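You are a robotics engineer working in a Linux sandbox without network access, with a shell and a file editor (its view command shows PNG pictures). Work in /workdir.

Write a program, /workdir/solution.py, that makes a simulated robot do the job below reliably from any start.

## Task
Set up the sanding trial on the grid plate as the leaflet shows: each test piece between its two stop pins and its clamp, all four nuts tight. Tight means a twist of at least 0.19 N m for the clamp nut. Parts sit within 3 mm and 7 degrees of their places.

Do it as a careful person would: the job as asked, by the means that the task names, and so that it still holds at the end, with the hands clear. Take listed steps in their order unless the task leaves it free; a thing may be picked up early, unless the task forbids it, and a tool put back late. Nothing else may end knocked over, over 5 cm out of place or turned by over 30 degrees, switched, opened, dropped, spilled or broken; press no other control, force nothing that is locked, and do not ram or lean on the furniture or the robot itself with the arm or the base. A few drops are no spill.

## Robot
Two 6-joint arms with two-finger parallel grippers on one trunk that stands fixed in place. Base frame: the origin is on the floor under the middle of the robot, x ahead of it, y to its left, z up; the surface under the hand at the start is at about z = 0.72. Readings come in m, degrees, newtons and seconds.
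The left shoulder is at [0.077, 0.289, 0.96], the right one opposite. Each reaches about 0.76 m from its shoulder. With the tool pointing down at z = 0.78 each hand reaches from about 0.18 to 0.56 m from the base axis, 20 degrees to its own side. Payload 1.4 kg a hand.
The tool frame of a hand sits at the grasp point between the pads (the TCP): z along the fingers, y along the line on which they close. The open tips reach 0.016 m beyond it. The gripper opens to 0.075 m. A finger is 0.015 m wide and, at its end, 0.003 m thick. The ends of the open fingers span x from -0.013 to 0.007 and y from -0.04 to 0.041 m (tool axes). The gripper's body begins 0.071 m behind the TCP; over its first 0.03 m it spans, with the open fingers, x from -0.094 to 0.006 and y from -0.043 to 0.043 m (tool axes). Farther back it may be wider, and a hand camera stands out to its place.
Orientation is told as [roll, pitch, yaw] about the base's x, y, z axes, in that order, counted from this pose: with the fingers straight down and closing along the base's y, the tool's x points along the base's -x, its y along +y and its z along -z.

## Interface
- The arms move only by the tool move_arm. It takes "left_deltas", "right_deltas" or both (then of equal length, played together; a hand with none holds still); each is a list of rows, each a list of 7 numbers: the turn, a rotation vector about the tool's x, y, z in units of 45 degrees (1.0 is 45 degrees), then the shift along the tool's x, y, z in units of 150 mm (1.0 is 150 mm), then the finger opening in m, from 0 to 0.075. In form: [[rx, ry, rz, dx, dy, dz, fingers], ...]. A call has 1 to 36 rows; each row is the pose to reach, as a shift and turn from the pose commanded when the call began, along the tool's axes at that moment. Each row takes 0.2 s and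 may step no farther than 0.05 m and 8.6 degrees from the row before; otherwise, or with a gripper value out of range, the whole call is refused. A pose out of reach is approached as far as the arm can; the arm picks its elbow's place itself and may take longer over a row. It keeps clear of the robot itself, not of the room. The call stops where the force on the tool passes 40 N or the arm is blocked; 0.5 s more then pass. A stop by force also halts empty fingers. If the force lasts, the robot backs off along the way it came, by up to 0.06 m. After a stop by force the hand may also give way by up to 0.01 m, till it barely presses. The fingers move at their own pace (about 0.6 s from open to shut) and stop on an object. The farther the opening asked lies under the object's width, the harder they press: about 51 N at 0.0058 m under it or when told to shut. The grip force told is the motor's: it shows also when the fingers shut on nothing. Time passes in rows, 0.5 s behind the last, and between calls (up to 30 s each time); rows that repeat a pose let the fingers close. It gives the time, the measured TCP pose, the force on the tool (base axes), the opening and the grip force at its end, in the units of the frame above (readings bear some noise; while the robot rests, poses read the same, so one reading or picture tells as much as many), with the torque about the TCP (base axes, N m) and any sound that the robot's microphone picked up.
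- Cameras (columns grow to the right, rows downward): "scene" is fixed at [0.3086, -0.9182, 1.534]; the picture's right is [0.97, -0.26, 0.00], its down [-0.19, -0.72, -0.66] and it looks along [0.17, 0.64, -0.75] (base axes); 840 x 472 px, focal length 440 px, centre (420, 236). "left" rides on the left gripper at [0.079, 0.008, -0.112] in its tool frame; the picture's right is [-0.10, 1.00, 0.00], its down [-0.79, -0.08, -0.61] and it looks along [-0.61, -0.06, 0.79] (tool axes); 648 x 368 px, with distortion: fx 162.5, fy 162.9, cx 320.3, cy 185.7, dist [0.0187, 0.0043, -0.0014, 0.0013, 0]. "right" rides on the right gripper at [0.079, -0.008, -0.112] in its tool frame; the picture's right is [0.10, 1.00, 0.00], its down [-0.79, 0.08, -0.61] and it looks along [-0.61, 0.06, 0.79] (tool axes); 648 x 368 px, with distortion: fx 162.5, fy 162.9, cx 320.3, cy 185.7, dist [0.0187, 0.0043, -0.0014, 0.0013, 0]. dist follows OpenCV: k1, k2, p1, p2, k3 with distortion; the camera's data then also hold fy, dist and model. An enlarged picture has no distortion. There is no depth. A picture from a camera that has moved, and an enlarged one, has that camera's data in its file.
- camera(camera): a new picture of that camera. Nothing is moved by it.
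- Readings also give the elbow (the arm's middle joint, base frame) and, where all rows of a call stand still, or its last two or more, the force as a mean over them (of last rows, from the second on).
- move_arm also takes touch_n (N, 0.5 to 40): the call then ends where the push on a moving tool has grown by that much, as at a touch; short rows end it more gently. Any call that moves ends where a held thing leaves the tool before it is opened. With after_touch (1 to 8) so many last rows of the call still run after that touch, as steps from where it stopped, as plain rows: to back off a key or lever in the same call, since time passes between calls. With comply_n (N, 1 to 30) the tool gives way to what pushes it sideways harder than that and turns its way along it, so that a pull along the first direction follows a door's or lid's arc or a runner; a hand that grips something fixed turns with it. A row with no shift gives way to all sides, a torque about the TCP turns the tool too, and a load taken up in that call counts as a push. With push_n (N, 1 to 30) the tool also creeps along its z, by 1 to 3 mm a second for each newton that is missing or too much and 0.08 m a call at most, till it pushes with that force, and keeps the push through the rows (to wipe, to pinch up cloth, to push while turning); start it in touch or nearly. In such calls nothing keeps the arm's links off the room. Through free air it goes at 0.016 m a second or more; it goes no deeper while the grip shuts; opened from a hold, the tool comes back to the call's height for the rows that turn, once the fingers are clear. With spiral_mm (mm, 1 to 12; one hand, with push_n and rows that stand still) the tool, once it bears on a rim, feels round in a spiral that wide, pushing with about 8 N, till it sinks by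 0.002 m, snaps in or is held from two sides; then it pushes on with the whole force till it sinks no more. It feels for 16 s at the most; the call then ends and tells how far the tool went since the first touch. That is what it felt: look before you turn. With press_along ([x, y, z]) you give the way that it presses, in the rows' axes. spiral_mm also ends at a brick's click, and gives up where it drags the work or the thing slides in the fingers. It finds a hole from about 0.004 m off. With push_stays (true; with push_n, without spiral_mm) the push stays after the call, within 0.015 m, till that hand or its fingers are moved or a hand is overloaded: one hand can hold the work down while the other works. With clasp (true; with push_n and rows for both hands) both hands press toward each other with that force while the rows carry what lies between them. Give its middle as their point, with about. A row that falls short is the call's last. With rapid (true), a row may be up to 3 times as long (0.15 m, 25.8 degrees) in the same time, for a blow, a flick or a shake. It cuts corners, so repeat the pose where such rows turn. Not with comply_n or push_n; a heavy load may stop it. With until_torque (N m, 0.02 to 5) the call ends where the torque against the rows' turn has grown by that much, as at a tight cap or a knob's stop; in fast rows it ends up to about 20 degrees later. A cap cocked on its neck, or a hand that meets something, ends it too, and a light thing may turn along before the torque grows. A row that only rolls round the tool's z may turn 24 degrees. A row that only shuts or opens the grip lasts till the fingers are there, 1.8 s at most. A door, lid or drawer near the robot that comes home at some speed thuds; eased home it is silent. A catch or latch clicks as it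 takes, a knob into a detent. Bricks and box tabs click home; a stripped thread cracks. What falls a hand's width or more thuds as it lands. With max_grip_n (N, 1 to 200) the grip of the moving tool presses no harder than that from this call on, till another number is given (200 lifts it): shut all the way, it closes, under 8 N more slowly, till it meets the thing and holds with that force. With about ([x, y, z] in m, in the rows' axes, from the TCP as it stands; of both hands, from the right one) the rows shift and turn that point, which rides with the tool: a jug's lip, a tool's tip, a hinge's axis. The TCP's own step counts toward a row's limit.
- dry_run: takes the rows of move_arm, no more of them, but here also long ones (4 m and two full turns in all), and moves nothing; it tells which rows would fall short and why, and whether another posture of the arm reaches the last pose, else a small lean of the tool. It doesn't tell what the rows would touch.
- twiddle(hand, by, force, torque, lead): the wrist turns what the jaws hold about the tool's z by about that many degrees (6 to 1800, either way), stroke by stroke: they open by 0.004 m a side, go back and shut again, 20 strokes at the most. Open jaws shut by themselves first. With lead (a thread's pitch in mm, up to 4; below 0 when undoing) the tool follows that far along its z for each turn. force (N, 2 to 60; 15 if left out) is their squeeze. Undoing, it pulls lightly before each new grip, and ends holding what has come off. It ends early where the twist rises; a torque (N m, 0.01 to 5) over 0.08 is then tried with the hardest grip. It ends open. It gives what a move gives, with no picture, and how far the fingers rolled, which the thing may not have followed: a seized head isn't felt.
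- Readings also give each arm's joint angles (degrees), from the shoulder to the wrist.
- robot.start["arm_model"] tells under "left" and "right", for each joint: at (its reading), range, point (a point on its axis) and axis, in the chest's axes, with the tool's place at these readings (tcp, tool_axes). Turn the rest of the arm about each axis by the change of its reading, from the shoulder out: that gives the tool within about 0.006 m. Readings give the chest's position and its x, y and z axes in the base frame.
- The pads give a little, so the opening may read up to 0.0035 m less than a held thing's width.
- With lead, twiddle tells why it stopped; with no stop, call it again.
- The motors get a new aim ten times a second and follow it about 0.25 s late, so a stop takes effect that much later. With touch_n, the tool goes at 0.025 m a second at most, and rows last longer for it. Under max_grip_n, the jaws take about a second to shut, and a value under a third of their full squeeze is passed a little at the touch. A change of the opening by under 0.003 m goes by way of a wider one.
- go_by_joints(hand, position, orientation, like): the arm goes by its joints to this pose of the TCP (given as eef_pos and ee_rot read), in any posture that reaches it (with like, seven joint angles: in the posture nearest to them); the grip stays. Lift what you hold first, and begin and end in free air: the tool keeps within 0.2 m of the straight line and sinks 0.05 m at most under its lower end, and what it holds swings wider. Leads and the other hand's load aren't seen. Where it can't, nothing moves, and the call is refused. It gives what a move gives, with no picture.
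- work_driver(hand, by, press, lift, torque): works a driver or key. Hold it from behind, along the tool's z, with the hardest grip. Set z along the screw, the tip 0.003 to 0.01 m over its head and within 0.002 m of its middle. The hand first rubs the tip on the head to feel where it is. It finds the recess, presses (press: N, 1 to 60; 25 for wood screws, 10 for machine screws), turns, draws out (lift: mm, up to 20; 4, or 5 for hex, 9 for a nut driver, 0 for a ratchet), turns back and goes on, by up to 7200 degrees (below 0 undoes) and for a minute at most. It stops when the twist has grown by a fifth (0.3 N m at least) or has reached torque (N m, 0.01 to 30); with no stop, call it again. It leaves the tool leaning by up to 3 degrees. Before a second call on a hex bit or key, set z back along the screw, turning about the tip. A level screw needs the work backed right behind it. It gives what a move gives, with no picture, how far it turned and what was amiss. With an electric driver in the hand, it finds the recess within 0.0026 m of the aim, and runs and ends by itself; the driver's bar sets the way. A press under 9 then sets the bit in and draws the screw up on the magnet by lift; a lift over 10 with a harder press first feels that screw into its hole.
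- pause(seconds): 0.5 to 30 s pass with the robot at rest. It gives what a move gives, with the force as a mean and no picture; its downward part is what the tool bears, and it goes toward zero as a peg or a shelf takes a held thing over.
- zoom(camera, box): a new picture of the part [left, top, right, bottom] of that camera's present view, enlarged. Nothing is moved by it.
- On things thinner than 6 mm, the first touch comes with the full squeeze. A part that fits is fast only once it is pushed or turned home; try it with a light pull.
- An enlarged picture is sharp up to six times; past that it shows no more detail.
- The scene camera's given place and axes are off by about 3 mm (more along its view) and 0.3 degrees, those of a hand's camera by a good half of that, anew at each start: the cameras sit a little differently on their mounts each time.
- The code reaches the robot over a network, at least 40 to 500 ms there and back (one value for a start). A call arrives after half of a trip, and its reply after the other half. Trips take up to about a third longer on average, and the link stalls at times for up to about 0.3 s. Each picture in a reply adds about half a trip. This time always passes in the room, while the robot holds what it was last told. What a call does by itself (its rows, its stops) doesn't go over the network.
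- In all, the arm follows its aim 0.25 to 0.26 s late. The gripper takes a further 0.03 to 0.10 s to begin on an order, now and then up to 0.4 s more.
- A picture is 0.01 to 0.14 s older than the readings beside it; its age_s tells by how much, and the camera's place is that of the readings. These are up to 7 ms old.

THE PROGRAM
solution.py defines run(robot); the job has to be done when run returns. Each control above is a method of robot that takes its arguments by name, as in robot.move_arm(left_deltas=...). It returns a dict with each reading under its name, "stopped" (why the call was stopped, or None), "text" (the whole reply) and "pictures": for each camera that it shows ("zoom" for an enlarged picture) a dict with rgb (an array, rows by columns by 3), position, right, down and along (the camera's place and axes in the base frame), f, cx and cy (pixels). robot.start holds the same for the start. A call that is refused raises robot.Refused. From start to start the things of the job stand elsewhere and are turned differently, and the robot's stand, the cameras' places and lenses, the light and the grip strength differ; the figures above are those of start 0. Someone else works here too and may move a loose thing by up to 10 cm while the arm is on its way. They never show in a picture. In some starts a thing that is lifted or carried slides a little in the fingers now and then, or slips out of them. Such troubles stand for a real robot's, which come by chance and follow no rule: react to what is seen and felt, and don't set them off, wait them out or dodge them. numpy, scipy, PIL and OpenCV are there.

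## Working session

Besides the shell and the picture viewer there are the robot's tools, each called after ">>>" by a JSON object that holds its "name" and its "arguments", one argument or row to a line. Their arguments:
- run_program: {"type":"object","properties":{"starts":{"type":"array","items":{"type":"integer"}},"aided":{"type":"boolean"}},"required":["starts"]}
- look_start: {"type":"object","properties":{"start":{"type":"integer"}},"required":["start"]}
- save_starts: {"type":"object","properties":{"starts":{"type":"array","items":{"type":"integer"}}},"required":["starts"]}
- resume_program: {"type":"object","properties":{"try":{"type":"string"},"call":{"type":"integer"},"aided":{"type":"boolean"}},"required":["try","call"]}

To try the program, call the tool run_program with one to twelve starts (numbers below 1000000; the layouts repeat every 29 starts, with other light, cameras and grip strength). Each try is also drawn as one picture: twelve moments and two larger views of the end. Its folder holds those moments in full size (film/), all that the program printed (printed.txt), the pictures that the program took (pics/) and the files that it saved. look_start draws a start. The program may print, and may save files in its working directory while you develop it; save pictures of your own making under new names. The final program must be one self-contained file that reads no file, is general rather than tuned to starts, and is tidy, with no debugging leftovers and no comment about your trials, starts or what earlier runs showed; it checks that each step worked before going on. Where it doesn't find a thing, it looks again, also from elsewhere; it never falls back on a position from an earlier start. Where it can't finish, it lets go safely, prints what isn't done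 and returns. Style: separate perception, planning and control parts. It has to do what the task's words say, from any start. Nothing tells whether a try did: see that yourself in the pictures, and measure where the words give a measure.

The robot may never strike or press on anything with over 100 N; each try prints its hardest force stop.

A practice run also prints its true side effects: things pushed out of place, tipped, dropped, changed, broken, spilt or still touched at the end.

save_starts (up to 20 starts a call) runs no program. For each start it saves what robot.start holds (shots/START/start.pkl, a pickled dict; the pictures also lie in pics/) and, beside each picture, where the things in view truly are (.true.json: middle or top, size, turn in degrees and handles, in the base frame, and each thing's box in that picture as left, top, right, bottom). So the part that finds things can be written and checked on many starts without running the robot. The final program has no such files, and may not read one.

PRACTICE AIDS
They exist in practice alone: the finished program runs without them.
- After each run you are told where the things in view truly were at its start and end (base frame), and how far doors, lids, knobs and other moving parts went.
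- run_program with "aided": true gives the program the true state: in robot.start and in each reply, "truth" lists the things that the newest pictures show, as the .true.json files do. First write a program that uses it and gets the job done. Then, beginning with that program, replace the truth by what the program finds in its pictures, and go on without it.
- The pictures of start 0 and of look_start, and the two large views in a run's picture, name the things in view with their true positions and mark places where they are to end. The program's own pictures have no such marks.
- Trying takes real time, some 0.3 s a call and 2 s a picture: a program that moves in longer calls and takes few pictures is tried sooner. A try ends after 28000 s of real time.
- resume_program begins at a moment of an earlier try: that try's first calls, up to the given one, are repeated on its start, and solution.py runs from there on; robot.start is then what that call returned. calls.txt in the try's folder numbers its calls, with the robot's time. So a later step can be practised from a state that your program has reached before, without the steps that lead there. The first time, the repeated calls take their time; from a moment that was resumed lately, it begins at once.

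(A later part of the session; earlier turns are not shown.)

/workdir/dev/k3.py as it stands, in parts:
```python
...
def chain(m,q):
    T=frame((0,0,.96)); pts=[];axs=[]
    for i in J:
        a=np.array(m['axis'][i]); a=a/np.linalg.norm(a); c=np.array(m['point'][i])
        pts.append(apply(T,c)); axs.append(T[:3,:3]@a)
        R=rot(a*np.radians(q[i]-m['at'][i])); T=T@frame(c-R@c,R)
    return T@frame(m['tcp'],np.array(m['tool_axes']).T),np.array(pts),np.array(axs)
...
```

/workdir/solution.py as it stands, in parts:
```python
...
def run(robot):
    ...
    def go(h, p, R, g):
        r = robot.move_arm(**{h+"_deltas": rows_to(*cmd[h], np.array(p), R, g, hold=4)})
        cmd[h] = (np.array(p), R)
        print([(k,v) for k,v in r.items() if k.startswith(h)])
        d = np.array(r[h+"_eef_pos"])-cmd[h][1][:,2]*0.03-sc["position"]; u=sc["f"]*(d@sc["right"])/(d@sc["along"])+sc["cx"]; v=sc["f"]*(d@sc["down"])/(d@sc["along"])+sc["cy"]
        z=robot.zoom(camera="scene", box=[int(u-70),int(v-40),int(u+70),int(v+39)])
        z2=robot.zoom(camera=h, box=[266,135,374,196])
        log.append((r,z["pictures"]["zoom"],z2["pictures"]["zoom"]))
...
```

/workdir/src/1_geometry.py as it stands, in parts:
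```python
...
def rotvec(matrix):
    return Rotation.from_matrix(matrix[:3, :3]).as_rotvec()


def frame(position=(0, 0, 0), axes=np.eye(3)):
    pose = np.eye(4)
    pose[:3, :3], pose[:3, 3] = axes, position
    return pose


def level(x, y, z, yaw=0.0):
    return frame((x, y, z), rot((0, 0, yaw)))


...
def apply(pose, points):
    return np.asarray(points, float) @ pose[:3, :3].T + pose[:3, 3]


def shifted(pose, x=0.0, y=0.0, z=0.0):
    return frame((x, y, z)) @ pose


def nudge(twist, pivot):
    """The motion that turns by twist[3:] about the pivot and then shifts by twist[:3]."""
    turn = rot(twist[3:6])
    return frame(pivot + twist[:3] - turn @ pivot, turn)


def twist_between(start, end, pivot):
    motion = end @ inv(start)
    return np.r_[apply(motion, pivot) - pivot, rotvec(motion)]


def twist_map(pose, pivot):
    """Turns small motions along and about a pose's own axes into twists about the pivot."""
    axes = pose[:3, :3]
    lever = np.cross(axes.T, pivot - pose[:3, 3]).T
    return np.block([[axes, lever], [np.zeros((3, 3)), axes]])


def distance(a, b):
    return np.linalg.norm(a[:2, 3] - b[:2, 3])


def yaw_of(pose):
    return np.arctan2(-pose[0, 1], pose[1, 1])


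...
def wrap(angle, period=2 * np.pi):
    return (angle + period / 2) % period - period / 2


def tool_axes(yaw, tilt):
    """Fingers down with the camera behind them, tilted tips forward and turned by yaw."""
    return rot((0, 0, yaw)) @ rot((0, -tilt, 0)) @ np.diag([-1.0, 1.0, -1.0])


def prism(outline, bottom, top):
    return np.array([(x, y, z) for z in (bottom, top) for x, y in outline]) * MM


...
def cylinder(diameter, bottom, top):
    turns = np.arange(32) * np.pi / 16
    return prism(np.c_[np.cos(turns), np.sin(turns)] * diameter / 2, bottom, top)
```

View /workdir/pics/a.png

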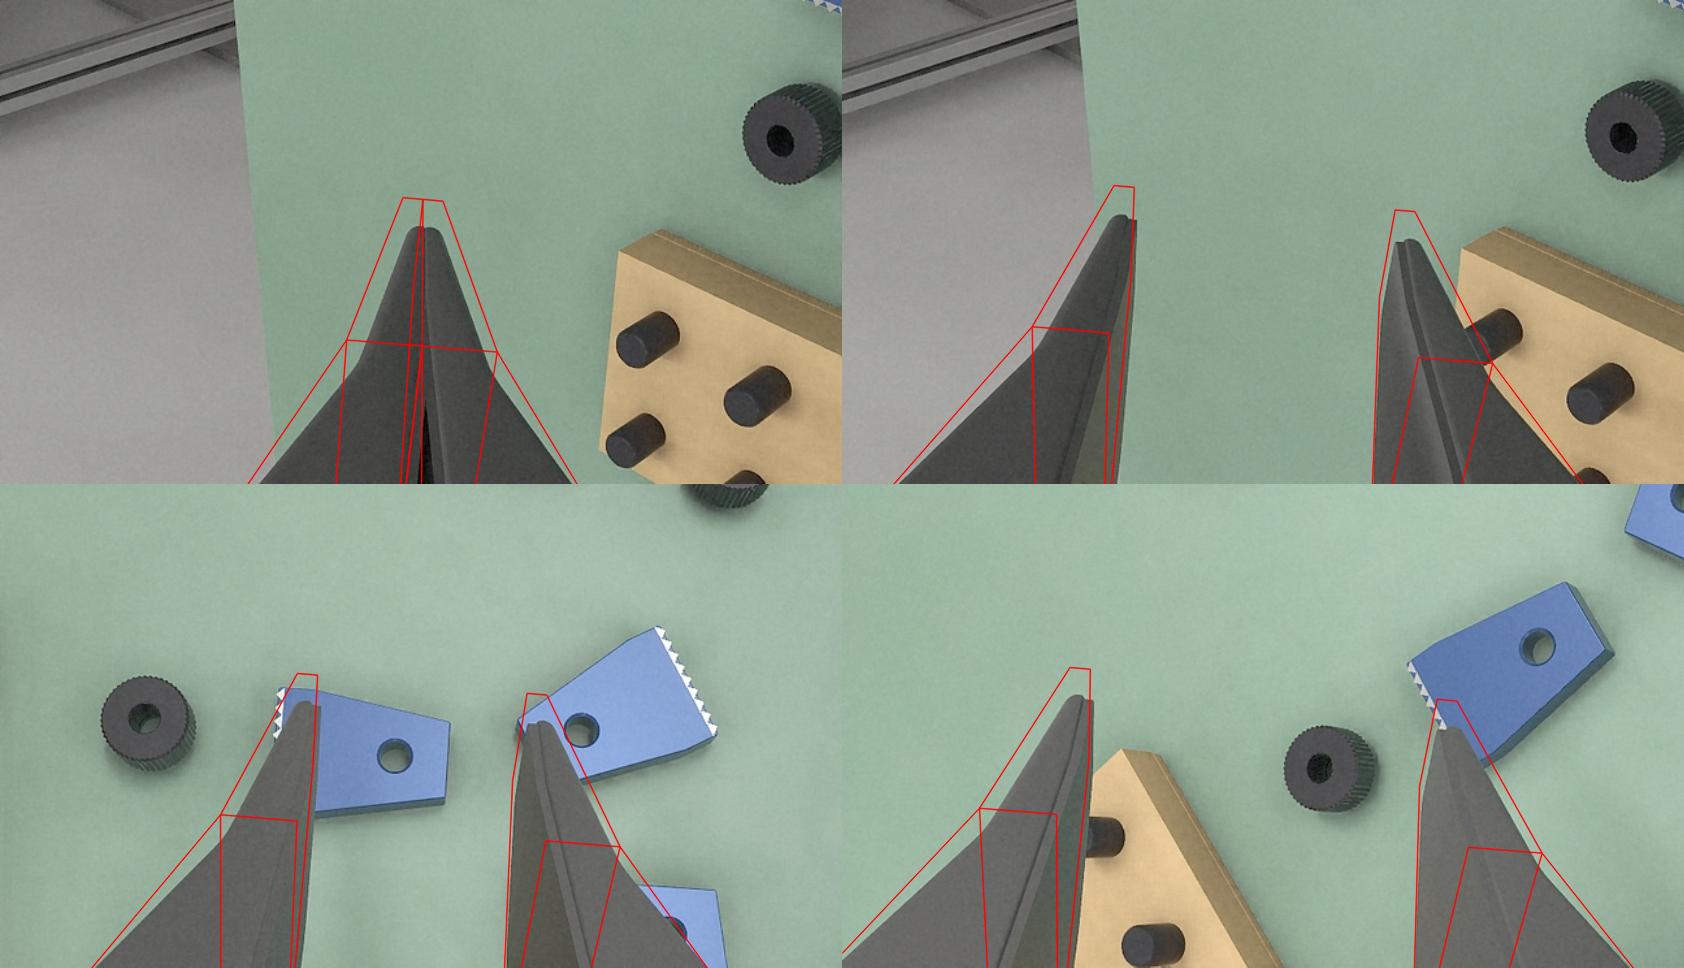

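```bash
cd /workdir; cat > src/2_parts.py <<'EOF'
# ======================================================================================
# The parts, and where the leaflet puts them
# ======================================================================================

@dataclass(frozen=True, eq=False)
class Kind:
    """A sort of part: convex solids in its own frame, and how to tell it in a picture."""
    name: str
    colour: str
    solids: tuple
    symmetry: float = 0.0      # smallest turn that leaves it looking the same; 0 if round
    mass: float = 0.03

    @property
    def corners(self):
        return np.concatenate(self.solids)

    @property
    def size(self):
        return np.ptp(self.corners, axis=0)


@dataclass(eq=False)
class Thing:
    kind: Kind
    pose: np.ndarray
    score: float = 1.0


def test_piece(name, colour, length, mass):
    return Kind(name + " test piece", colour, (box(length, 50, 0, 28),), np.pi, mass)


BEECH = test_piece("beech", "wood", 132, 0.13)
PRIMED = test_piece("primed", "grey", 100, 0.15)
BRASS = test_piece("brass", "yellow", 36, 0.4)
LACQUERED = test_piece("lacquered", "red", 68, 0.1)
PIN = Kind("stop pin", "black", (cylinder(13, 0, 18), cylinder(8, -10, 0)))
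CLAMP = Kind("clamp", "blue", (prism([(-13, -12), (26, -18), (35, -18), (35, 18), (26, 18), (-13, 12)], 0, 10),),
             2 * np.pi)
NUT = Kind("nut", "black", (cylinder(25, 0, 14),))
RACK = Kind("pin rack", "wood", (box(80, 160, 0, 19),), np.pi)
RACK_SEATS = [level(x * MM, y * MM, RACK.size[2]) for x in (-20, 20) for y in (60, 20, -20, -60)]

TABLE_HEIGHT = 0.72
TABLE = -15 * MM
PITCH = 32 * MM
PLATE_NEAR, PLATE_FAR, PLATE_SIDE = -110.2 * MM, 118.2 * MM, 184.4 * MM
HOLES = np.array([(row * PITCH, column * PITCH, -0.6 * MM) for row in range(4) for column in range(-5, 6)])
LETTERS = np.array([(-96, 115, 0), (-96, 19, 0), (-96, -77, 0), (-96, -173, 0)]) * MM
STUD_X, STUD_HEIGHT = -79 * MM, 19 * MM


EOF
cat > src/3_perception.py <<'EOF'
# ======================================================================================
# Perception
# ======================================================================================

# Weights on the logarithms of red, green and blue that make a colour stand out.
CONTRAST = {
    "black": (-0.33, -0.34, -0.33), "blue": (-1, 0, 1), "red": (1, -1, 0), "yellow": (0.5, 0.5, -1),
    "wood": (1, 0, -1), "grey": (1, -2, 1), "steel": (1.5, -1, 0.5),
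}


def finger_solids(opening):
    """Both fingers, each as two convex solids in the tool's frame."""
    solids = []
    for side in (-1, 1):
        cuts = [np.array([(x, side * (opening / 2 / MM + y), z) for x in (6, front) for y in (0, thick)]) * MM
                for z, front, thick in ((15.5, -6, 2.3), (-13, -28, 7.3), (-55, -60, 21))]
        solids += [np.r_[cuts[0], cuts[1]], np.r_[cuts[1], cuts[2]]]
    return solids


def colour_cast(rgb):
    """The gains that undo a camera's tint, taken from the green of the table."""
    pixels = cv2.GaussianBlur(rgb, (0, 0), 1.5).reshape(-1, 3).astype(np.float32) + 1
    green = pixels[(2 * pixels[:, 1] > 1.12 * (pixels[:, 0] + pixels[:, 2])) & (pixels[:, 1] > pixels[:, 0])
                   & (pixels[:, 1] > 50)]
    if len(green) < 1000:
        return np.ones(3, np.float32)
    return (np.array([0.79, 1.0, 0.87]) / np.median(green / green[:, 1:2], axis=0)).astype(np.float32)


class View:
    """One picture, with the pose of its camera and the part of it that the gripper hides."""

    def __init__(self, picture, gains):
        self.log = np.log(picture["rgb"].astype(np.float32) * gains + 6)
        self.focal = np.array([picture["f"], picture.get("fy", picture["f"])])
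        self.centre = np.array([picture["cx"], picture["cy"]])
        self.lens = picture.get("dist")
        left, _, right = np.linalg.svd(np.stack([picture[k] for k in ("right", "down", "along")], 1))
        self.pose = frame(picture["position"], left @ right)
        self.hidden = np.zeros(self.log.shape[:2], np.uint8)
        self._colours = None

    def pixels(self, points):
        seen = apply(inv(self.pose), points)
        depth = np.maximum(seen[..., 2], 1e-3)
        x, y = seen[..., 0] / depth, seen[..., 1] / depth
        if self.lens is not None:
            k1, k2, p1, p2, k3 = self.lens
            r2 = np.minimum(x * x + y * y, 12)
            gain = 1 + r2 * (k1 + r2 * (k2 + r2 * k3))
            x, y = (x * gain + 2 * p1 * x * y + p2 * (r2 + 2 * x * x),
                    y * gain + 2 * p2 * x * y + p1 * (r2 + 2 * y * y))
        return np.stack([x, y], -1) * self.focal + self.centre - 0.5

    def on_level(self, pixel, height):
        """Where the ray through a pixel meets a level, or None."""
        flat = (np.asarray(pixel, float) + 0.5 - self.centre) / self.focal
        if self.lens is not None:
            flat = cv2.undistortPoints(flat.reshape(1, 1, 2), np.eye(3), np.asarray(self.lens, float)).ravel()
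        ray = self.pose[:3, :3] @ np.r_[flat, 1]
        if ray[2] > -0.15 * np.linalg.norm(ray):
            return None
        return self.pose[:3, 3] + ray * (height - self.pose[2, 3]) / ray[2]

    def scale(self, point):
        """Pixels to a metre at a point."""
        return self.focal[0] / max(apply(inv(self.pose), point)[2], 0.02)

    def covers(self, pixels):
        return ((pixels >= 0) & (pixels <= np.array(self.hidden.shape[::-1]) - 1)).all(-1)

    def sample(self, pixels, colour):
        """A colour's contrast at a grid of pixels; NaN where the picture shows nothing."""
        grid = np.clip(pixels, -1e4, 1e4).astype(np.float32)
        values = cv2.remap(self.log, grid, None, cv2.INTER_LINEAR) @ np.array(CONTRAST[colour], np.float32)
        hidden = cv2.remap(self.hidden, grid, None, cv2.INTER_NEAREST)
        return np.where(self.covers(pixels) & (hidden == 0), values, np.nan)

    def silhouette(self, solids, origin=(0, 0), shape=None):
        mask = np.zeros(self.hidden.shape if shape is None else shape, np.uint8)
        for solid in solids:
            corners = np.clip(self.pixels(solid) - origin, -5000, 5000)
            cv2.fillConvexPoly(mask, cv2.convexHull(np.round(corners * 16).astype(np.int32)), 1, shift=4)
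        return mask

    def hide(self, solids, margin=1.0 * MM):
        width = 2 * int(np.ceil(margin * self.focal[0] / 0.14)) + 1
        self.hidden |= cv2.dilate(self.silhouette(solids), np.ones((width, width), np.uint8))

    def colours(self):
        """A mask of each colour that the job's things have, and of the table's green."""
        if self._colours is None:
            log = cv2.GaussianBlur(self.log, (0, 0), 0.7)
            red, blue, light = log[..., 0] - log[..., 1], log[..., 2] - log[..., 1], log.mean(-1)
            green = (red + blue < -0.19) & (red < -0.07)
            usual = np.median(light[(self.hidden == 0) & (light > np.percentile(light, 30))])
            vivid = {"blue": blue - red > 0.38, "red": (red > 0.55) & (blue > -0.4),
                     "yellow": (blue < -0.75) & (red < 0.55), "wood": (red > 0.1) & (blue < -0.22) & (blue > -0.75)}
            plain = ~np.any(list(vivid.values()), axis=0)
            black = (light < usual - 0.72) | (~green & plain & (light < usual - 0.5))
            self._colours = dict(vivid, green=green, black=black & ~vivid["blue"] & ~vivid["red"],
                                 grey=plain & ~green)
        return self._colours


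@dataclass
class Marks:
    """Model points, and how far each was seen from its place along a direction in the picture."""
    points: np.ndarray
    pixels: np.ndarray
    normals: np.ndarray
    noise: np.ndarray
    is_edge: np.ndarray
    sought: int = 0

    @staticmethod
    def join(parts):
        names = ("points", "pixels", "normals", "noise", "is_edge")
        return Marks(*(np.concatenate([getattr(p, n) for p in parts]) for n in names), sum(p.sought for p in parts))


def edge_marks(view, points, normals, colour, reach):
    """Looks along each outward normal for the place where the colour's contrast falls off."""
    if not len(points):
        return Marks(np.zeros((0, 3)), np.zeros((0, 2)), np.zeros((0, 2)), np.zeros(0), np.zeros(0))
    reach = int(np.ceil(reach))
    start = view.pixels(points)
    steps = np.arange(-reach - 2, reach + 3)
    line = start[:, None] + steps[:, None] * normals[:, None]
    along = normals[:, None, ::-1] * (1, -1)
    profile = np.mean([view.sample(line + side * along, colour) for side in (-1, 0, 1)], axis=0)
    drop = (profile[:, :-4] + 2 * profile[:, 1:-3] - 2 * profile[:, 3:-1] - profile[:, 4:]) / 3
    visible = np.isfinite(drop[:, reach - 1:reach + 2]).all(1)
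    liking = np.nan_to_num(drop, nan=-9) * (1 - 0.4 * (steps[2:-2] / reach) ** 2)
    best = np.clip(liking.argmax(1), 1, 2 * reach - 1)
    before, peak, after = (drop[np.arange(len(points)), best + k] for k in (-1, 0, 1))
    good = visible & (peak > 0.1) & (peak >= before) & (peak >= after)
    offset = best - reach + 0.5 * (before - after) / (before - 2 * peak + after - 1e-9)
    count = good.sum()
    noise = (0.45 + 0.06 * reach) * np.sqrt(max(1, count / 80))
    return Marks(points[good], (start + offset[:, None] * normals)[good], normals[good],
                 np.full(count, noise), np.ones(count), visible.sum())


def outline_marks(view, solids, colour, reach):
    """Edge marks along the joint silhouette of convex solids."""
    hulls = []
    for solid in solids:
        pixels = view.pixels(solid)
        hulls.append(cv2.convexHull(pixels.astype(np.float32), returnPoints=False).ravel())
    points, normals = [np.zeros((0, 3))], [np.zeros((0, 2))]
    for solid, hull in zip(solids, hulls):
        corners = np.r_[solid[hull], solid[hull[:1]]]
        lengths = np.linalg.norm(np.diff(view.pixels(corners), axis=0), axis=1) + 1e-9
        ends = np.cumsum(lengths)
        places = np.linspace(0, ends[-1], int(np.clip(ends[-1] / 3, 16, 160)), endpoint=False)
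        side = np.searchsorted(ends, places, side="right")
        run = corners[side + 1] - corners[side]
        found = corners[side + 1] - run * ((ends[side] - places) / lengths[side])[:, None]
        pixels = view.pixels(found)
        tangent = view.pixels(found + 0.01 * run) - pixels
        outward = tangent[:, ::-1] * (1, -1) / (np.linalg.norm(tangent, axis=1)[:, None] + 1e-12)
        free = np.ones(len(found), bool)
        for other, other_hull in zip(solids, hulls):
            if other is not solid:
                contour = view.pixels(other[other_hull]).astype(np.float32)
                free &= [cv2.pointPolygonTest(contour, tuple(p), False) < 0 for p in pixels + 2 * outward]
        points.append(found[free])
        normals.append(outward[free])
    return edge_marks(view, np.concatenate(points), np.concatenate(normals), colour, reach)


def spot_marks(view, points, seen, blur):
    """Marks for points that were found again in both directions."""
    points, seen = np.reshape(points, (-1, 3)), np.reshape(seen, (-1, 3))
    noise = np.array([np.hypot(0.25, blur * view.scale(p)) for p in points])
    return Marks(np.tile(points, (2, 1)), np.tile(view.pixels(seen), (2, 1)), np.repeat(np.eye(2), len(points), 0),
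                 np.tile(noise, 2), np.zeros(2 * len(points)))


def flat_patch(view, pose, centre, half, step):
    """The brightness of a square of the plate's face, as if seen from straight above."""
    line = np.arange(-half, half + 1) * step
    grid = np.stack([*np.meshgrid(line, line, indexing="ij"), np.zeros((len(line),) * 2)], -1)
    return np.exp(-view.sample(view.pixels(apply(pose, centre + grid)), "black")), grid


def hole_marks(view, pose, reach):
    step, half = 0.5 * MM, 14
    slack = int(np.ceil(reach / step))
    line = np.arange(-half, half + 1) * step
    template = np.clip((np.hypot(*np.meshgrid(line, line)) - 3.7 * MM) / MM, 0, 1).astype(np.float32)
    holes, seen = [], []
    for hole in HOLES[view.covers(view.pixels(apply(pose, HOLES)))]:
        patch, _ = flat_patch(view, pose, hole, half + slack, step)
        if np.isnan(patch[slack:-slack, slack:-slack]).any():
            continue
        face = np.nanmedian(patch)
        match = cv2.matchTemplate(np.fmin(patch, face).astype(np.float32), template, cv2.TM_CCOEFF_NORMED)
        i, j = np.unravel_index(match.argmax(), match.shape)
        if match[i, j] > 0.62 and 0 < i < 2 * slack and 0 < j < 2 * slack:
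            peak = [0.5 * (a - c) / (a - 2 * b + c - 1e-9) for a, b, c in (match[i - 1:i + 2, j], match[i, j - 1:j + 2])]
            holes.append(hole)
            seen.append(hole + np.array([i + peak[0] - slack, j + peak[1] - slack, 0]) * step)
    return spot_marks(view, apply(pose, np.reshape(holes, (-1, 3))), apply(pose, np.reshape(seen, (-1, 3))),
                      0.15 * MM + 0.03 * reach)


def letter_marks(view, pose):
    letters, seen = [], []
    for letter in LETTERS:
        patch, grid = flat_patch(view, pose, letter, 24, 0.4 * MM)
        if np.isfinite(patch).all():
            ink = np.clip((0.8 - patch / np.median(patch)) / 0.3, 0, 1)
            if 80 < ink.sum() < 700 and ink.sum() - ink[2:-2, 2:-2].sum() < 2:
                letters.append(letter)
                seen.append(letter + np.average(grid.reshape(-1, 3), axis=0, weights=ink.ravel()))
    return spot_marks(view, apply(pose, np.reshape(letters, (-1, 3))), apply(pose, np.reshape(seen, (-1, 3))),
                      0.2 * MM)


def rim_marks(view, pose, reach):
    """Edge marks along the four edges of the plate's face."""
    corners = apply(pose, [(PLATE_NEAR, -PLATE_SIDE, 0), (PLATE_FAR, -PLATE_SIDE, 0),
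                           (PLATE_FAR, PLATE_SIDE, 0), (PLATE_NEAR, PLATE_SIDE, 0)])
    runs = np.repeat(np.roll(corners, -1, 0) - corners, 40, 0)
    points = np.repeat(corners, 40, 0) + runs * np.tile(np.linspace(0.03, 0.97, 40), 4)[:, None]
    tangent = view.pixels(points + 0.002 * runs) - view.pixels(points)
    normals = tangent[:, ::-1] * (-1, 1) / (np.linalg.norm(tangent, axis=1)[:, None] + 1e-12)
    marks = edge_marks(view, points, normals, "steel", max(2, reach * view.scale(pose[:3, 3])))
    marks.noise *= 2
    return marks


@dataclass
class Fit:
    """How a model has to be moved, about a pivot, to match a picture."""
    twist: np.ndarray
    spread: np.ndarray
    edges: float        # share of the visible outline that matches
    spots: int          # holes and letters that match


def fit_model(view, measure, reaches, prior, pivot):
    """Moves a model until the marks from measure(motion, reach) agree with it, within a prior spread."""
    weight = np.zeros((7, 7))
    weight[:6, :6], weight[6, 6] = np.linalg.inv(prior), 1 / 0.4 ** 2
    state = np.zeros(7)             # the twist, and how much wider than life the edges look
    for reach in reaches:
        motion = nudge(state, pivot)
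        marks = measure(motion, reach)
        points = apply(inv(motion), marks.points)

        def misses(x):
            gaps = ((view.pixels(apply(nudge(x, pivot), points)) - marks.pixels) * marks.normals).sum(1)
            return gaps + x[6] * marks.is_edge

        for tolerance in (8, 4, 2, 1.5, 1.5):
            miss = misses(state)
            slopes = np.stack([(misses(state + 1e-5 * e) - miss) / 1e-5 for e in np.eye(7)], 1)
            trust = 1 / (marks.noise ** 2 + (miss / tolerance) ** 2) / (1 + (miss / (3 * tolerance * marks.noise)) ** 2)
            information = slopes.T @ (slopes * trust[:, None]) + weight
            state = state - np.linalg.solve(information, slopes.T @ (trust * miss) + weight @ state)
    close = np.abs(misses(state)) < np.maximum(1.5, 2 * marks.noise * (1 - marks.is_edge))
    return Fit(state[:6], np.linalg.inv(information)[:6, :6],
               (close * marks.is_edge).sum() / max(marks.sought, 12), int((close * (1 - marks.is_edge)).sum()) // 2)


def fit_plate(view, prior, pivot):
    doubt = np.sqrt(np.trace((twist_map(frame(pivot), np.zeros(3)) @ prior @ twist_map(frame(pivot), np.zeros(3)).T)[:2, :2]))

    def measure(pose, reach):
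        marks = [rim_marks(view, pose, reach)]
        if reach < 13 * MM:
            marks.append(hole_marks(view, pose, reach))
        if reach < 3 * MM:
            marks.append(letter_marks(view, pose))
        return Marks.join(marks)

    reaches = [r * MM for r in (30, 16) if doubt > r * MM / 3] + [np.clip(4 * doubt, 6 * MM, 12 * MM), 2.5 * MM]
    return fit_model(view, measure, reaches, prior, pivot)


def fit_solids(view, groups, reach, prior, pivot):
    """Fits groups of (solids, colour) that move as one, starting from up to reach off."""
    def measure(motion, pixels):
        return Marks.join([outline_marks(view, [apply(motion, s) for s in solids], colour, pixels)
                           for solids, colour in groups])

    first = max(4.0, reach * view.scale(groups[0][0][0].mean(0)))
    return fit_model(view, measure, np.geomspace(first, 3, 4), prior, pivot)


def find_plate(view):
    """The plate's rough pose in the frame of the view's camera pose: a grey rectangle on green."""
    step = 4 * MM
    xs, ys = np.arange(0.1, 0.8, step), np.arange(-0.8, 0.5, step)
    height = TABLE_HEIGHT - TABLE
    pixels = view.pixels(np.stack([*np.meshgrid(xs, ys, indexing="ij"), np.full((len(xs), len(ys)), height)], -1))
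    colours = view.colours()
    votes = ((colours["grey"] & ~colours["black"]) * 1.0 - colours["green"]) * (view.hidden == 0)
    votes = cv2.remap(votes.astype(np.float32), np.clip(pixels, -1e4, 1e4).astype(np.float32), None, cv2.INTER_LINEAR)
    x, y = np.meshgrid(*[np.arange(-62, 63) * step] * 2, indexing="ij")
    best, pose = 0.0, None
    for yaw in np.arange(-44, 45, 2) * DEG:
        u, v = x * np.cos(yaw) + y * np.sin(yaw), y * np.cos(yaw) - x * np.sin(yaw)
        outside = np.maximum(np.maximum(PLATE_NEAR - u, u - PLATE_FAR), np.abs(v) - PLATE_SIDE)
        shape = (outside < 0) / (outside < 0).sum() - ((outside > 0) & (outside < 0.02)) / ((outside > 0) & (outside < 0.02)).sum()
        match = cv2.filter2D(votes, -1, shape.astype(np.float32), borderType=cv2.BORDER_CONSTANT)
        i, j = np.unravel_index(match.argmax(), match.shape)
        if match[i, j] > best:
            best, pose = match[i, j], level(xs[i], ys[j], height, yaw)
    return pose if best > 0.9 else None


def surface_at(point):
    on_plate = PLATE_NEAR < point[0] < PLATE_FAR and abs(point[1]) < PLATE_SIDE
    return 0.0 if on_plate else TABLE


def find_things(view, kind, rest=np.eye(4), symmetry=None):
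    """Everything in a picture that has the colour and the silhouette of a kind of part resting so."""
    colours = view.colours()
    mask = colours[kind.colour] & (view.hidden == 0)
    if kind is RACK:
        mask = (mask | colours["black"]) & (view.hidden == 0)
    mask = mask.astype(np.uint8)
    votes = ((2.0 * mask - 1) * (view.hidden == 0)).astype(np.float32)
    solids = [apply(rest, solid) for solid in kind.solids]
    middle = np.concatenate(solids).mean(0)
    symmetry = kind.symmetry if symmetry is None else symmetry
    count, labels, stats, centres = cv2.connectedComponentsWithStats(mask)
    found = []
    for blob in range(1, count):
        spot = view.on_level(centres[blob], middle[2] + TABLE) if stats[blob, 4] >= 12 else None
        if spot is None or np.linalg.norm(spot[:2]) > 0.8:
            continue
        spot = view.on_level(centres[blob], middle[2] + surface_at(spot))
        here = []
        for yaw in np.arange(0, max(symmetry, 1e-3), 7.5 * DEG):
            pose = level(*spot, yaw) @ frame(-middle)
            placed = [apply(pose, solid) for solid in solids]
            pixels = view.pixels(np.concatenate(placed))
            area = cv2.contourArea(cv2.convexHull(pixels.astype(np.float32)))
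            if not 0.4 < stats[blob, 4] / max(area, 1) < 4.5 or area > 60000:
                continue
            border = int(max(2, 0.1 * np.sqrt(area)))
            origin = np.floor(pixels.min(0)) - border
            shape = (np.ceil(pixels.max(0)) + border - origin + 1).astype(int)
            inner = view.silhouette(placed, origin, shape[::-1])
            ring = cv2.dilate(inner, np.ones((2 * border + 1,) * 2, np.uint8)) - inner
            template = (0.6 * inner / inner.sum() - 0.4 * ring / ring.sum()).astype(np.float32)
            play = (np.maximum(stats[blob, 2:4] - shape, 0) // 2 + 3 * border).astype(int)
            window = cv2.warpAffine(votes, np.c_[np.eye(2), play - origin], tuple(shape + 2 * play), flags=cv2.INTER_NEAREST)
            match = cv2.matchTemplate(window, template, cv2.TM_CCORR)
            for i, j in np.argwhere((match > 0.55) & (match == cv2.dilate(match, np.ones((9, 9))))):
                moved = view.on_level(centres[blob] + (j, i) - play, spot[2])
                if moved is not None:
                    here.append(Thing(kind, shifted(pose, *(moved - spot)) @ rest, float(match[i, j])))
        found += here
    return distinct(found)


def distinct(things):
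    """The best of the things that stand in the same place."""
    kept = []
    for thing in sorted(things, key=lambda t: -t.score):
        if all(np.linalg.norm(middle_of(thing) - middle_of(other)) > 0.8 * thing.kind.size[:2].min() for other in kept):
            kept.append(thing)
    return kept


def middle_of(thing):
    corners = apply(thing.pose, thing.kind.corners)
    return (corners.min(0) + corners.max(0)) / 2


EOF
cat > src/4_planning.py <<'EOF'
# ======================================================================================
# Planning
# ======================================================================================

JOINTS = [0, 1, 3, 4, 5, 6]


class Chain:
    """An arm's kinematics as its joints read, in the base frame."""

    def __init__(self, model, chest):
        self.chest = chest
        self.at = np.array(model["at"])[JOINTS] * DEG
        self.limits = np.array(model["range"])[JOINTS] * DEG
        self.limits[2, 0] = max(self.limits[2, 0], 15 * DEG)
        self.points = np.array(model["point"])[JOINTS]
        self.axes = np.array(model["axis"])[JOINTS]
        self.axes /= np.linalg.norm(self.axes, axis=1)[:, None]
        self.tool = frame(model["tcp"], Rotation.from_matrix(np.array(model["tool_axes"]).T).as_matrix())
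        self.shoulder = apply(chest, self.points[0])

    def forward(self, angles):
        """The tool's pose, and a point on each joint's axis with its direction."""
        pose, points, axes = self.chest, [], []
        for point, axis, angle in zip(self.points, self.axes, angles - self.at):
            points.append(apply(pose, point))
            axes.append(pose[:3, :3] @ axis)
            turn = rot(axis * angle)
            pose = pose @ frame(point - turn @ point, turn)
        return pose @ self.tool, np.array(points), np.array(axes)

    def solve(self, goal):
        """The joint angles for a tool pose, elbow up, or None if it is out of reach."""
        def bearing(point):
            return np.arctan2(point[1] - self.shoulder[1], point[0] - self.shoulder[0])

        angles = np.array([0, 30, 90, 45, 90, 0]) * DEG
        pose, _, axes = self.forward(angles)
        turn = wrap(bearing(apply(goal, (0, 0, -0.167))) - bearing(apply(pose, (0, 0, -0.167))))
        angles[0] = turn * np.sign(axes[0, 2])
        angles[5] = wrap(yaw_of(goal) - yaw_of(pose) - turn) * np.sign(axes[5, 2])
        for _ in range(25):
            pose, points, axes = self.forward(angles)
            error = twist_between(pose, goal, pose[:3, 3])
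            if np.abs(error).max() < 2e-5:
                return angles if self.margin(angles) > 0 else None
            slopes = np.c_[np.cross(axes, pose[:3, 3] - points), axes].T
            step = np.linalg.solve(slopes.T @ slopes + 1e-5 * np.eye(6), slopes.T @ error)
            angles = angles + step * min(1, 0.4 / np.abs(step).max())
            angles[2] = max(angles[2], 5 * DEG)
        return None

    def margin(self, angles):
        return min((angles - self.limits[:, 0]).min(), (self.limits[:, 1] - angles).min())


class Calibration:
    """A Kalman filter for where a hand truly is, in the plate's frame, when its joints read so.

    The state holds the plate's pose in the base frame and, for each joint, a zero error,
    its sag under the arm's weight, its play and what is left over at the present posture.
    """
    PLATE, ZERO, SAG, PLAY, REST = slice(0, 4), slice(4, 10), slice(10, 16), slice(16, 22), slice(22, 28)
    REST_SPREAD = np.array([0.07, 0.06, 0.08, 0.2, 0.15, 0.1]) * DEG

    def __init__(self, chain, plate, angles):
        self.chain, self.angles, self.sides, self.load = chain, angles, np.zeros(6), 0.0
        self.state = np.zeros(28)
        self.state[self.PLATE] = *plate[:3, 3], yaw_of(plate)
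        self.state[self.SAG] = np.array([0, 0.05, 0.05, 0.3, 0.3, 0]) * DEG
        self.state[self.PLAY] = np.array([-0.14, 0, 0, 0, 0, 0]) * DEG
        self.spread = np.diag(np.r_[
            0.03, 0.03, 0.003, 5 * DEG, np.array([1, 1, 1.5, 3, 3, 3]) * DEG,
            np.array([0.01, 0.1, 0.2, 0.5, 0.8, 0.01]) * DEG, np.array([0.05, 0.01, 0.01, 0.2, 0.1, 0.05]) * DEG,
            self.REST_SPREAD] ** 2)

    @property
    def plate(self):
        return level(*self.state[self.PLATE])

    def _sides_at(self, angles):
        return np.clip(self.sides + (angles - self.angles) / (0.15 * DEG), -1, 1)

    def _kept_at(self, angles):
        return np.exp(-np.abs(angles - self.angles) / (8 * DEG) - np.abs(angles - self.angles).max() / (20 * DEG) - 0.02)

    def _model(self, angles):
        """The motion from the read pose to the true one, and its slopes at the tool."""
        pose, points, axes = self.chain.forward(angles)
        masses = np.array([1.4, 1.0, 0.45, 0.4, 0.7, self.load])
        centres = np.r_[(points[1:3] + points[2:4]) / 2, points[4:6], apply(pose, [(-0.03, 0, -0.1), (0, 0, 0.01)])]
        torques = np.array([(np.cross(centres[max(j - 1, 0):] - points[j], (0, 0, -9.81)) @ axes[j]) @ masses[max(j - 1, 0):]
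                            for j in range(6)])
        sides = self._sides_at(angles)
        sides[1:5] = np.tanh(torques[1:5] / 0.15)
        gains = np.c_[np.eye(6), np.diag(torques), np.diag(sides), np.diag(self._kept_at(angles) if angles is not self.angles else np.ones(6))]
        motion = inv(self.plate)
        for j, error in enumerate(gains @ self.state[4:]):
            points[j], axis = apply(motion, points[j]), motion[:3, :3] @ axes[j]
            motion, axes[j] = nudge(np.r_[0, 0, 0, axis * error], points[j]) @ motion, axis
        tool = apply(motion, pose[:3, 3])
        by_plate = np.c_[np.r_[-self.plate[:3, :3].T, np.zeros((3, 3))], np.r_[tool[1], -tool[0], 0, 0, 0, -1]]
        return motion, np.c_[by_plate, np.c_[np.cross(axes, tool - points), axes].T @ gains]

    def follow(self, angles):
        """Takes note that the joints have moved."""
        keep = np.r_[np.ones(22), self._kept_at(angles)]
        self.sides, self.angles = self._sides_at(angles), angles
        self.state *= keep
        self.spread = self.spread * np.outer(keep, keep)
        self.spread[self.REST, self.REST] += np.diag(self.REST_SPREAD ** 2 * (1 - keep[self.REST] ** 2))

    def true_pose(self, read):
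        return self._model(self.angles)[0] @ read

    def doubt(self):
        """The spread of the true pose, as a twist about the tool."""
        slopes = self._model(self.angles)[1]
        return slopes @ self.spread @ slopes.T

    def reading_for(self, goal):
        """The pose to be read, and its joint angles, when the tool is truly at goal; None if out of reach."""
        angles = self.angles
        for _ in range(3):
            read = inv(self._model(angles)[0]) @ goal
            angles = self.chain.solve(read)
            if angles is None:
                return None
        return read, angles

    def learn(self, read, seen, spread):
        """Takes in that the tool is at seen, within spread, with the present estimate already counted in."""
        slopes, before = self._model(self.angles)[1], self.doubt()
        gain = self.spread @ slopes.T @ np.linalg.inv(before)
        for _ in range(3):
            pose = self.true_pose(read)
            self.state += gain @ twist_between(pose, seen, pose[:3, 3])
        self.spread = self.spread - gain @ (before - spread) @ gain.T
        self.spread = (self.spread + self.spread.T) / 2


EOF
cat > src/5_control.py <<'EOF'
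# ======================================================================================
# Control
# ======================================================================================

OPEN = 0.075


class Trouble(Exception):
    """A step did not work out."""


class Arm:
    """One arm with its gripper and camera. Poses are true poses in the plate's frame."""

    def __init__(self, robot, side):
        start = robot.start
        self.robot, self.side = robot, side
        self.chain = Chain(start["arm_model"][side], frame(start["chest position"], np.array(start["chest axes"]).T))
        self.grip = OPEN
        self.calibration = None
        self._note(start)
        self.calibration = Calibration(self.chain, np.eye(4), self.angles)
        picture = start["pictures"][side]
        self.gains = colour_cast(picture["rgb"])
        self.wide = View(picture, self.gains)
        self.mount = inv(self.read) @ self.wide.pose

    # ---- readings

    def _note(self, reply):
        side = self.side
        turn = Rotation.from_euler("xyz", reply[side + "_ee_rot"], degrees=True).as_matrix()
        self.read = frame(reply[side + "_eef_pos"], turn @ tool_axes(0, 0))
        self.opening = reply[side + "_opening"]
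        self.force = np.array(reply[side + "_force"])
        self.angles = self.chain.solve(self.read)
        if self.angles is None:
            self.angles = np.array(reply[side + "_joint angles"])[JOINTS] * DEG
        if self.calibration:
            self.calibration.follow(self.angles)
        return reply

    @property
    def pose(self):
        return self.calibration.true_pose(self.read)

    # ---- moving

    def _play(self, poses, **options):
        """Runs through read poses, one a row, and tells whether the arm came through."""
        reply = None
        while poses:
            batch, poses = poses[:36], poses[36:]
            base = inv(self.read) if reply is None else base
            rows = [[*(rotvec(base @ pose) / (45 * DEG)), *((base @ pose)[:3, 3] / 0.15), self.grip] for pose in batch]
            reply = self._note(self.robot.move_arm(**{self.side + "_deltas": np.array(rows).tolist()}, **options))
            if reply["stopped"] or any("out of reach" in key for key in reply):
                break
            base = inv(batch[-1])
        return reply

    def _line(self, start, end, step):
        twist = twist_between(start, end, start[:3, 3])
        count = int(np.ceil(max(np.linalg.norm(twist[:3]) / step, np.linalg.norm(twist[3:]) / (7 * DEG), 1e-6)))
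        return [nudge(twist * (k + 1) / count, start[:3, 3]) @ start for k in range(count)]

    def _swing(self, start, angles, end, end_angles):
        """Read poses along a joint motion, with the height kept to a straight ramp."""
        shares = np.linspace(0, 1, 121)
        poses = [self.chain.forward(angles + share * (end_angles - angles))[0] for share in shares]
        first, last = twist_between(poses[0], start, start[:3, 3]), twist_between(poses[-1], end, end[:3, 3])
        path = [start]
        for k, (share, pose) in enumerate(zip(shares, poses)):
            poses[k] = pose = nudge(first + share * (last - first), pose[:3, 3]) @ pose
            pose[2, 3] = start[2, 3] + share * (end[2, 3] - start[2, 3])
            gap = twist_between(path[-1], pose, path[-1][:3, 3])
            pace = 0.5 if len(path) == 1 or share > 0.93 else 1.0
            if k and (np.linalg.norm(gap[:3]) > 0.04 * pace or np.linalg.norm(gap[3:]) > 7.5 * DEG * pace):
                path.append(poses[k - 1])
        return path[1:] + self._line(path[-1], end, 0.04)

    def aim(self, goal):
        found = self.calibration.reading_for(goal)
        if found is None:
            raise Trouble(f"the {self.side} hand cannot reach {np.round(goal[:3, 3], 3)}")
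        return found

    def move(self, *goals, grip=None, step=0.02, **options):
        """Goes through the goals: straight to near ones, by the joints to far ones."""
        self.grip = self.grip if grip is None else grip
        poses, last, angles = [], self.read, self.angles
        for goal in goals:
            read, next_angles = self.aim(goal)
            far = distance(last, read) > 0.06 or np.abs(next_angles - angles)[[0, 5]].max() > 25 * DEG
            poses += self._swing(last, angles, read, next_angles) if far else self._line(last, read, step)
            last, angles = read, next_angles
        return self._play(poses + ([] if options else [last]), **options)

    def settle(self, goal, within=0.6 * MM, tries=3):
        """Repeats a short move until the readings put the tool at the goal."""
        for _ in range(tries):
            miss = twist_between(self.pose, goal, goal[:3, 3])
            if np.linalg.norm(miss[:3]) < within and np.linalg.norm(miss[3:]) < 0.6 * DEG:
                return
            self.move(goal)

    def set_grip(self, opening, **options):
        self.grip = opening
        return self._play([self.read] * 2, **options)

    # ---- looking

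    def look(self, at=None, zoom=1.0):
        """A picture from the hand camera, enlarged about a point if asked."""
        self.wide.pose = self.pose @ self.mount
        if zoom > 1:
            size = np.array(self.wide.hidden.shape[::-1])
            half = size / zoom / 2
            middle = np.clip(self.wide.pixels(at), half, size - half)
            corners = np.round(np.r_[middle - half, middle + half]).astype(int).tolist()
            picture = self.robot.zoom(camera=self.side, box=corners)["pictures"]["zoom"]
        else:
            picture = self.robot.camera(camera=self.side)["pictures"][self.side]
        view = View(picture, self.gains)
        view.pose = self.pose @ self.mount
        body = box(100, 130, -100, -58) + (-0.044, 0, 0)
        view.hide([apply(self.pose, solid) for solid in finger_solids(self.opening) + [body]])
        return view

    def fix_mount(self, view):
        """Finds how the camera sits on the hand from the outline of the fingers."""
        hidden, view.hidden = view.hidden, np.zeros_like(view.hidden)
        tool = self.pose
        fingers = [apply(tool, solid) for solid in finger_solids(self.opening)]
        view.hide([apply(tool, box(120, 160, -100, -45) + (-0.05, 0, 0))])
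        prior = np.diag([3 * MM] * 3 + [0.2 * DEG] * 3) ** 2
        fit = fit_solids(view, [(fingers, "black")], 5 * MM, prior, view.pose[:3, 3])
        view.hidden = hidden
        if fit.edges > 0.5:
            self.mount = inv(tool) @ inv(nudge(fit.twist, view.pose[:3, 3])) @ view.pose
        return fit

    def fix_on_plate(self, view):
        """Corrects the hand's pose by what the picture shows of the plate."""
        pivot = self.pose[:3, 3]
        fit = fit_plate(view, self.calibration.doubt(), pivot)
        if fit.spots < 5:
            return None
        self.calibration.learn(self.read, inv(nudge(fit.twist, pivot)) @ self.pose, fit.spread)
        view.pose = self.pose @ self.mount
        return fit


EOF
cat > dev/recorder.py <<'EOF'


# ---- development harness (not part of the final program)
import pickle as _pickle, sys as _sys, traceback as _tb
DEBUG = {"log": [], "t": 0.0}
def _pack(o):
    if isinstance(o, dict):
        return {k: (("png", cv2.imencode(".png", v)[1].tobytes()) if k == "rgb" else _pack(v)) for k, v in o.items()}
    return o
class Recorder:
    def __init__(self, robot):
        self._robot, self.start, self.Refused = robot, robot.start, robot.Refused
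        self._f = open("calls.pkl", "wb"); _pickle.dump(_pack(dict(robot.start)), self._f); self.n = 0
    def __getattr__(self, name):
        def call(**kw):
            self.n += 1; DEBUG["n"] = self.n
            try:
                r = getattr(self._robot, name)(**kw)
            except self.Refused as e:
                _pickle.dump((name, kw, str(e)), self._f); self._f.flush(); print("REFUSED", name, e); raise
            DEBUG["t"] = r.get("time_s", DEBUG["t"]); DEBUG["last"] = r
            _pickle.dump((name, kw, _pack(dict(r))), self._f); self._f.flush()
            extra = [l for l in r["text"].split("\n") if name not in ("zoom", "camera") and not any(l.startswith(p) for p in ("left_", "right_", "chest", "time_s", "left joints allow", "right joints allow"))]
            if extra or r["stopped"]: print(f"      #{self.n} {name} {({k: v for k, v in kw.items() if 'deltas' not in k})} -> {r['stopped']} {extra}")
            return r
        return call
def dbg(*a):
    with np.printoptions(precision=2, suppress=True, linewidth=200):
        print(f"#{DEBUG.get('n', 0)} {DEBUG['t']:.0f}s", *a)
def tw(t): return np.asarray(t)[:6] * [1e3, 1e3, 1e3, 1 / DEG, 1 / DEG, 1 / DEG]
def pp(T): return np.r_[T[:3, 3] * 1e3, np.round(rotvec(T) / DEG, 1)]
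_run = run
def run(robot):
    _run(Recorder(robot))
EOF
cat > dev/exp1.py <<'EOF'
def run(robot):
    arms = {s: Arm(robot, s) for s in ("left", "right")}
    keep = []
    def spot(arm, x, y, z, yaw, tilt):
        return inv(arm.calibration.plate) @ frame((x, y, z), tool_axes(yaw * DEG, tilt * DEG))
    L, R = arms["left"], arms["right"]
    L.move(spot(L, .25, .48, .97, 30, 0))
    things = []
    for arm, y in ((R, -.2), (L, -0.02)):
        arm.move(spot(arm, .34, y, .97, 0 if arm is R else -10, 0))
        v = arm.look(apply(arm.pose, (0, 0, 0)), 2.2)
        f = arm.fix_mount(v); dbg("mount", pp(arm.mount), f.edges, tw(np.sqrt(np.diag(f.spread))))
        v = arm.look()
        P = find_plate(v); dbg("plate", pp(P))
        arm.calibration = Calibration(arm.chain, P, arm.angles)
        v.pose = arm.pose @ arm.mount
        f = arm.fix_on_plate(v); dbg("first", tw(f.twist), f.edges, f.spots)
        s = 1 if arm is L else -1
        for x, y, z, yaw, tilt in ((.0, .1 * s, .12, 0, 0), (0, 0.05 * s, .10, -30 * s, 25), (-.07, .1 * s, .07, 25*s, 0), (0.06, 0.1*s, .08, -20 * s, 35)):
            try: arm.move(frame((x, y, z), tool_axes(yaw * DEG, tilt * DEG)))
            except Trouble as e: dbg(e); continue
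            v = arm.look(); sd = tw(np.sqrt(np.diag(arm.calibration.doubt())))
            f = arm.fix_on_plate(v); dbg("cal", tw(f.twist), sd, f.edges, f.spots)
            v = arm.look(apply(arm.pose, (0, 0, 0.02)), 2.5)
            f = arm.fix_on_plate(v)
            if f: dbg("   zoom", tw(f.twist), f.edges, f.spots)
            keep.append(("plate", DEBUG["n"], v.pose, arm.pose, arm.mount, arm.opening))
        for x, y, z, yaw, tilt in (((.30, -.52, .98, -10, 0), (.45, -.5, .98, -10, 15)) if arm is R else ((.30, .12, .98, -10, 0), (.45, .08, .98, -15, 15))):
            arm.move(spot(arm, x, y, z, yaw, tilt))
            v = arm.look(); f = arm.fix_on_plate(v)
            if f: dbg("survey", tw(f.twist), f.edges, f.spots)
            for k in ((RACK, CLAMP, NUT) if arm is R else (BEECH, PRIMED, BRASS, LACQUERED)):
                ts = find_things(v, k); things += ts
                for t in ts: dbg("  ", k.name, pp(arm.calibration.plate @ t.pose), round(t.score, 2))
        for k in ((RACK, CLAMP, NUT) if arm is R else (BEECH, PRIMED, BRASS, LACQUERED)):
            for t in distinct([t for t in things if t.kind is k])[:1 if k is RACK else 2]:
                for dz, dyaw, tilt in ((.07, 0, 10), (.06, 40, 30), (.06, -40, 30), (.06,0,40)):
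                    c = middle_of(t); sh = apply(inv(arm.calibration.plate), arm.chain.shoulder)
                    yaw = np.arctan2(*(c - sh)[1::-1]) + dyaw * DEG
                    try: arm.move(frame(c + (0, 0, dz) + np.array([np.cos(yaw), np.sin(yaw), 0]) * -0.05 * np.sin(tilt * DEG), tool_axes(yaw, tilt * DEG)))
                    except Trouble as e: dbg(e); continue
                    v = arm.look(); f = arm.fix_on_plate(v)
                    if f: dbg(k.name, tw(f.twist), f.edges, f.spots)
                    v = arm.look(c, 4.5 if k in (CLAMP, NUT) else 2.2)
                    keep.append((k.name, DEBUG["n"], v.pose, arm.pose, arm.mount, arm.opening, t.pose))
        arm.move(spot(arm, .25, .55 * s, .97, 30 * s, 0))
        dbg(arm.calibration.state[:4] * [1e3, 1e3, 1e3, 1 / DEG], arm.calibration.state[4:].reshape(4, 6) / DEG)
    _pickle.dump(keep, open("keep.pkl", "wb"))
EOF
cat > build.sh <<'EOF'
#!/bin/bash
# build.sh [experiment]  -> development build with the recorder; build.sh final -> the clean program
cd /workdir
if [ "$1" = final ]; then cat src/[1-9]_*.py | grep -v '^ *dbg(' > solution.py
elif [ -n "$1" ]; then cat src/[1-9]_*.py dev/$1.py dev/recorder.py > solution.py
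else cat src/[1-9]_*.py dev/recorder.py > solution.py; fi
python3 -m py_compile solution.py && rm -rf __pycache__
EOF
chmod +x build.sh; ./build.sh exp1
```

```text
(no output)
```

>>> {"name": "run_program", "arguments": {
  "starts": [12]
}}

```text
start 12: the program crashed; ended at 96 s after 81 calls; force stops 0; side effects: none; picture: runs/008_start12/film.png
truly, at the start (base frame, m): beech test piece middle [0.269, 0.15, 0.734], turned -106.0 degrees; stop pin middle [0.571, -0.215, 0.743], turned -108.0 degrees; stop pin middle [0.559, -0.253, 0.743], turned -108.0 degrees; side clamp middle [0.221, -0.32, 0.725], turned -104.0 degrees; primed test piece middle [0.253, 0.237, 0.734], turned -84.0 degrees; stop pin middle [0.546, -0.291, 0.743], turned -108.0 degrees; stop pin middle [0.534, -0.329, 0.743], turned -108.0 degrees; side clamp middle [0.266, -0.452, 0.725], turned -86.0 degrees; brass test piece middle [0.57, 0.036, 0.734], turned -52.0 degrees; stop pin middle [0.609, -0.227, 0.743], turned -108.0 degrees; stop pin middle [0.597, -0.265, 0.743], turned -108.0 degrees; side clamp middle [0.304, -0.324, 0.725], turned -84.0 degrees; lacquered test piece middle [0.449, 0.142, 0.734], turned -69.0 degrees; stop pin middle [0.584, -0.303, 0.743], turned -108.0 degrees; stop pin middle [0.572, -0.341, 0.743], turned -108.0 degrees; side clamp middle [0.452, -0.347, 0.725], turned -2.0 degrees
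truly, at the end (base frame, m): beech test piece middle [0.269, 0.15, 0.734], turned -106.0 degrees; stop pin middle [0.571, -0.215, 0.743], turned -108.0 degrees; stop pin middle [0.559, -0.253, 0.743], turned -108.0 degrees; side clamp middle [0.221, -0.32, 0.725], turned -104.0 degrees; primed test piece middle [0.253, 0.237, 0.734], turned -84.0 degrees; stop pin middle [0.546, -0.291, 0.743], turned -108.0 degrees; stop pin middle [0.534, -0.329, 0.743], turned -108.0 degrees; side clamp middle [0.266, -0.452, 0.725], turned -86.0 degrees; brass test piece middle [0.57, 0.036, 0.734], turned -52.0 degrees; stop pin middle [0.609, -0.227, 0.743], turned -108.0 degrees; stop pin middle [0.597, -0.265, 0.743], turned -108.0 degrees; side clamp middle [0.304, -0.324, 0.725], turned -84.0 degrees; lacquered test piece middle [0.449, 0.142, 0.734], turned -69.0 degrees; stop pin middle [0.584, -0.303, 0.743], turned -108.0 degrees; stop pin middle [0.572, -0.341, 0.743], turned -108.0 degrees; side clamp middle [0.452, -0.347, 0.725], turned -2.0 degrees
0 26s    pin rack [ 575.29 -295.44  724.82    0.      0.    163.3 ] 0.87
#20 26s    clamp [ 453.01 -373.4   724.82    0.      0.     88.3 ] 0.85
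#20 26s    nut [ 407.21 -441.73  724.82    0.      0.     -1.7 ] 0.8
#20 26s    nut [ 517.31 -559.44  724.82    0.      0.     -1.7 ] 0.76
#20 26s    nut [ 389.01 -396.07  724.82    0.      0.     -1.7 ] 0.74
#20 26s    nut [565.71  25.39 724.82   0.     0.    -1.7 ] 0.64
#20 26s    nut [911.59  16.63 724.82   0.     0.    -1.7 ] 0.63
#25 33s pin rack [ 1.59  0.14  2.72 -0.6  -0.51  0.09] 0.8571428571428571 34
#34 43s clamp [ 0.7  -0.08 -0.17 -0.16 -0.07  0.06] 0.9454545454545454 22
#37 46s clamp [ 0.41 -0.98 -0.07 -0.58 -0.16  0.02] 0.6698113207547169 22
#40 50s clamp [ 0.71  0.13  0.5   0.12 -0.18 -0.05] 1.0 6
#43 53s clamp [ 0.5  -0.32  0.44 -0.07 -0.1  -0.01] 0.9629629629629629 17
#46 56s clamp [-0.13 -2.62 -0.24 -0.56  0.15 -0.12] 0.9473684210526315 12
      #48 move_arm {} -> None ["right hand out of reach, approached as far as the arm can: row 5 (row 5: the arm would meet the robot's body; short by 0.002 m and 3.0 degrees)"]
      #54 move_arm {} -> None ["right hand out of reach, approached as far as the arm can: row 4 (row 4: the arm would meet the robot's body; short by 0.004 m and 9.0 degrees)"]
#58 68s nut [-0.06 -0.65 -0.23 -0.2   0.07 -0.1 ] 0.9782608695652174 13
#61 72s nut [-0.04 -1.48 -0.19 -0.67 -0.01  0.09] 0.8514851485148515 17
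#67 79s nut [ 0.36 -0.54  0.24 -0.12 -0.09 -0.  ] 0.9767441860465116 6
#81 96s [ 373.72 -112.03  740.11   -1.63] [[-1.62 -1.85  0.79 -1.44  0.   -4.47]
 [ 0.    0.07  0.06  0.12 -0.32 -0.  ]
 [-0.12 -0.    0.    0.09  0.   -0.06]
 [ 0.   -0.    0.    0.   -0.    0.  ]]
Traceback (most recent call last):
  File "solution.py", line 911, in run
    _run(Recorder(robot))
    ~~~~^^^^^^^^^^^^^^^^^
  File "solution.py", line 839, in run
    arm.move(spot(arm, .34, y, .97, 0 if arm is R else -10, 0))
    ~~~~~~~~^^^^^^^^^^^^^^^^^^^^^^^^^^^^^^^^^^^^^^^^^^^^^^^^^^^
  File "solution.py", line 769, in move
    read, next_angles = self.aim(goal)
                        ~~~~~~~~^^^^^^
  File "solution.py", line 761, in aim
    raise Trouble(f"the {self.side} hand cannot reach {np.round(goal[:3, 3], 3)}")
<run_path>.Trouble: the left hand cannot reach [ 0.34 -0.02  0.97]
```

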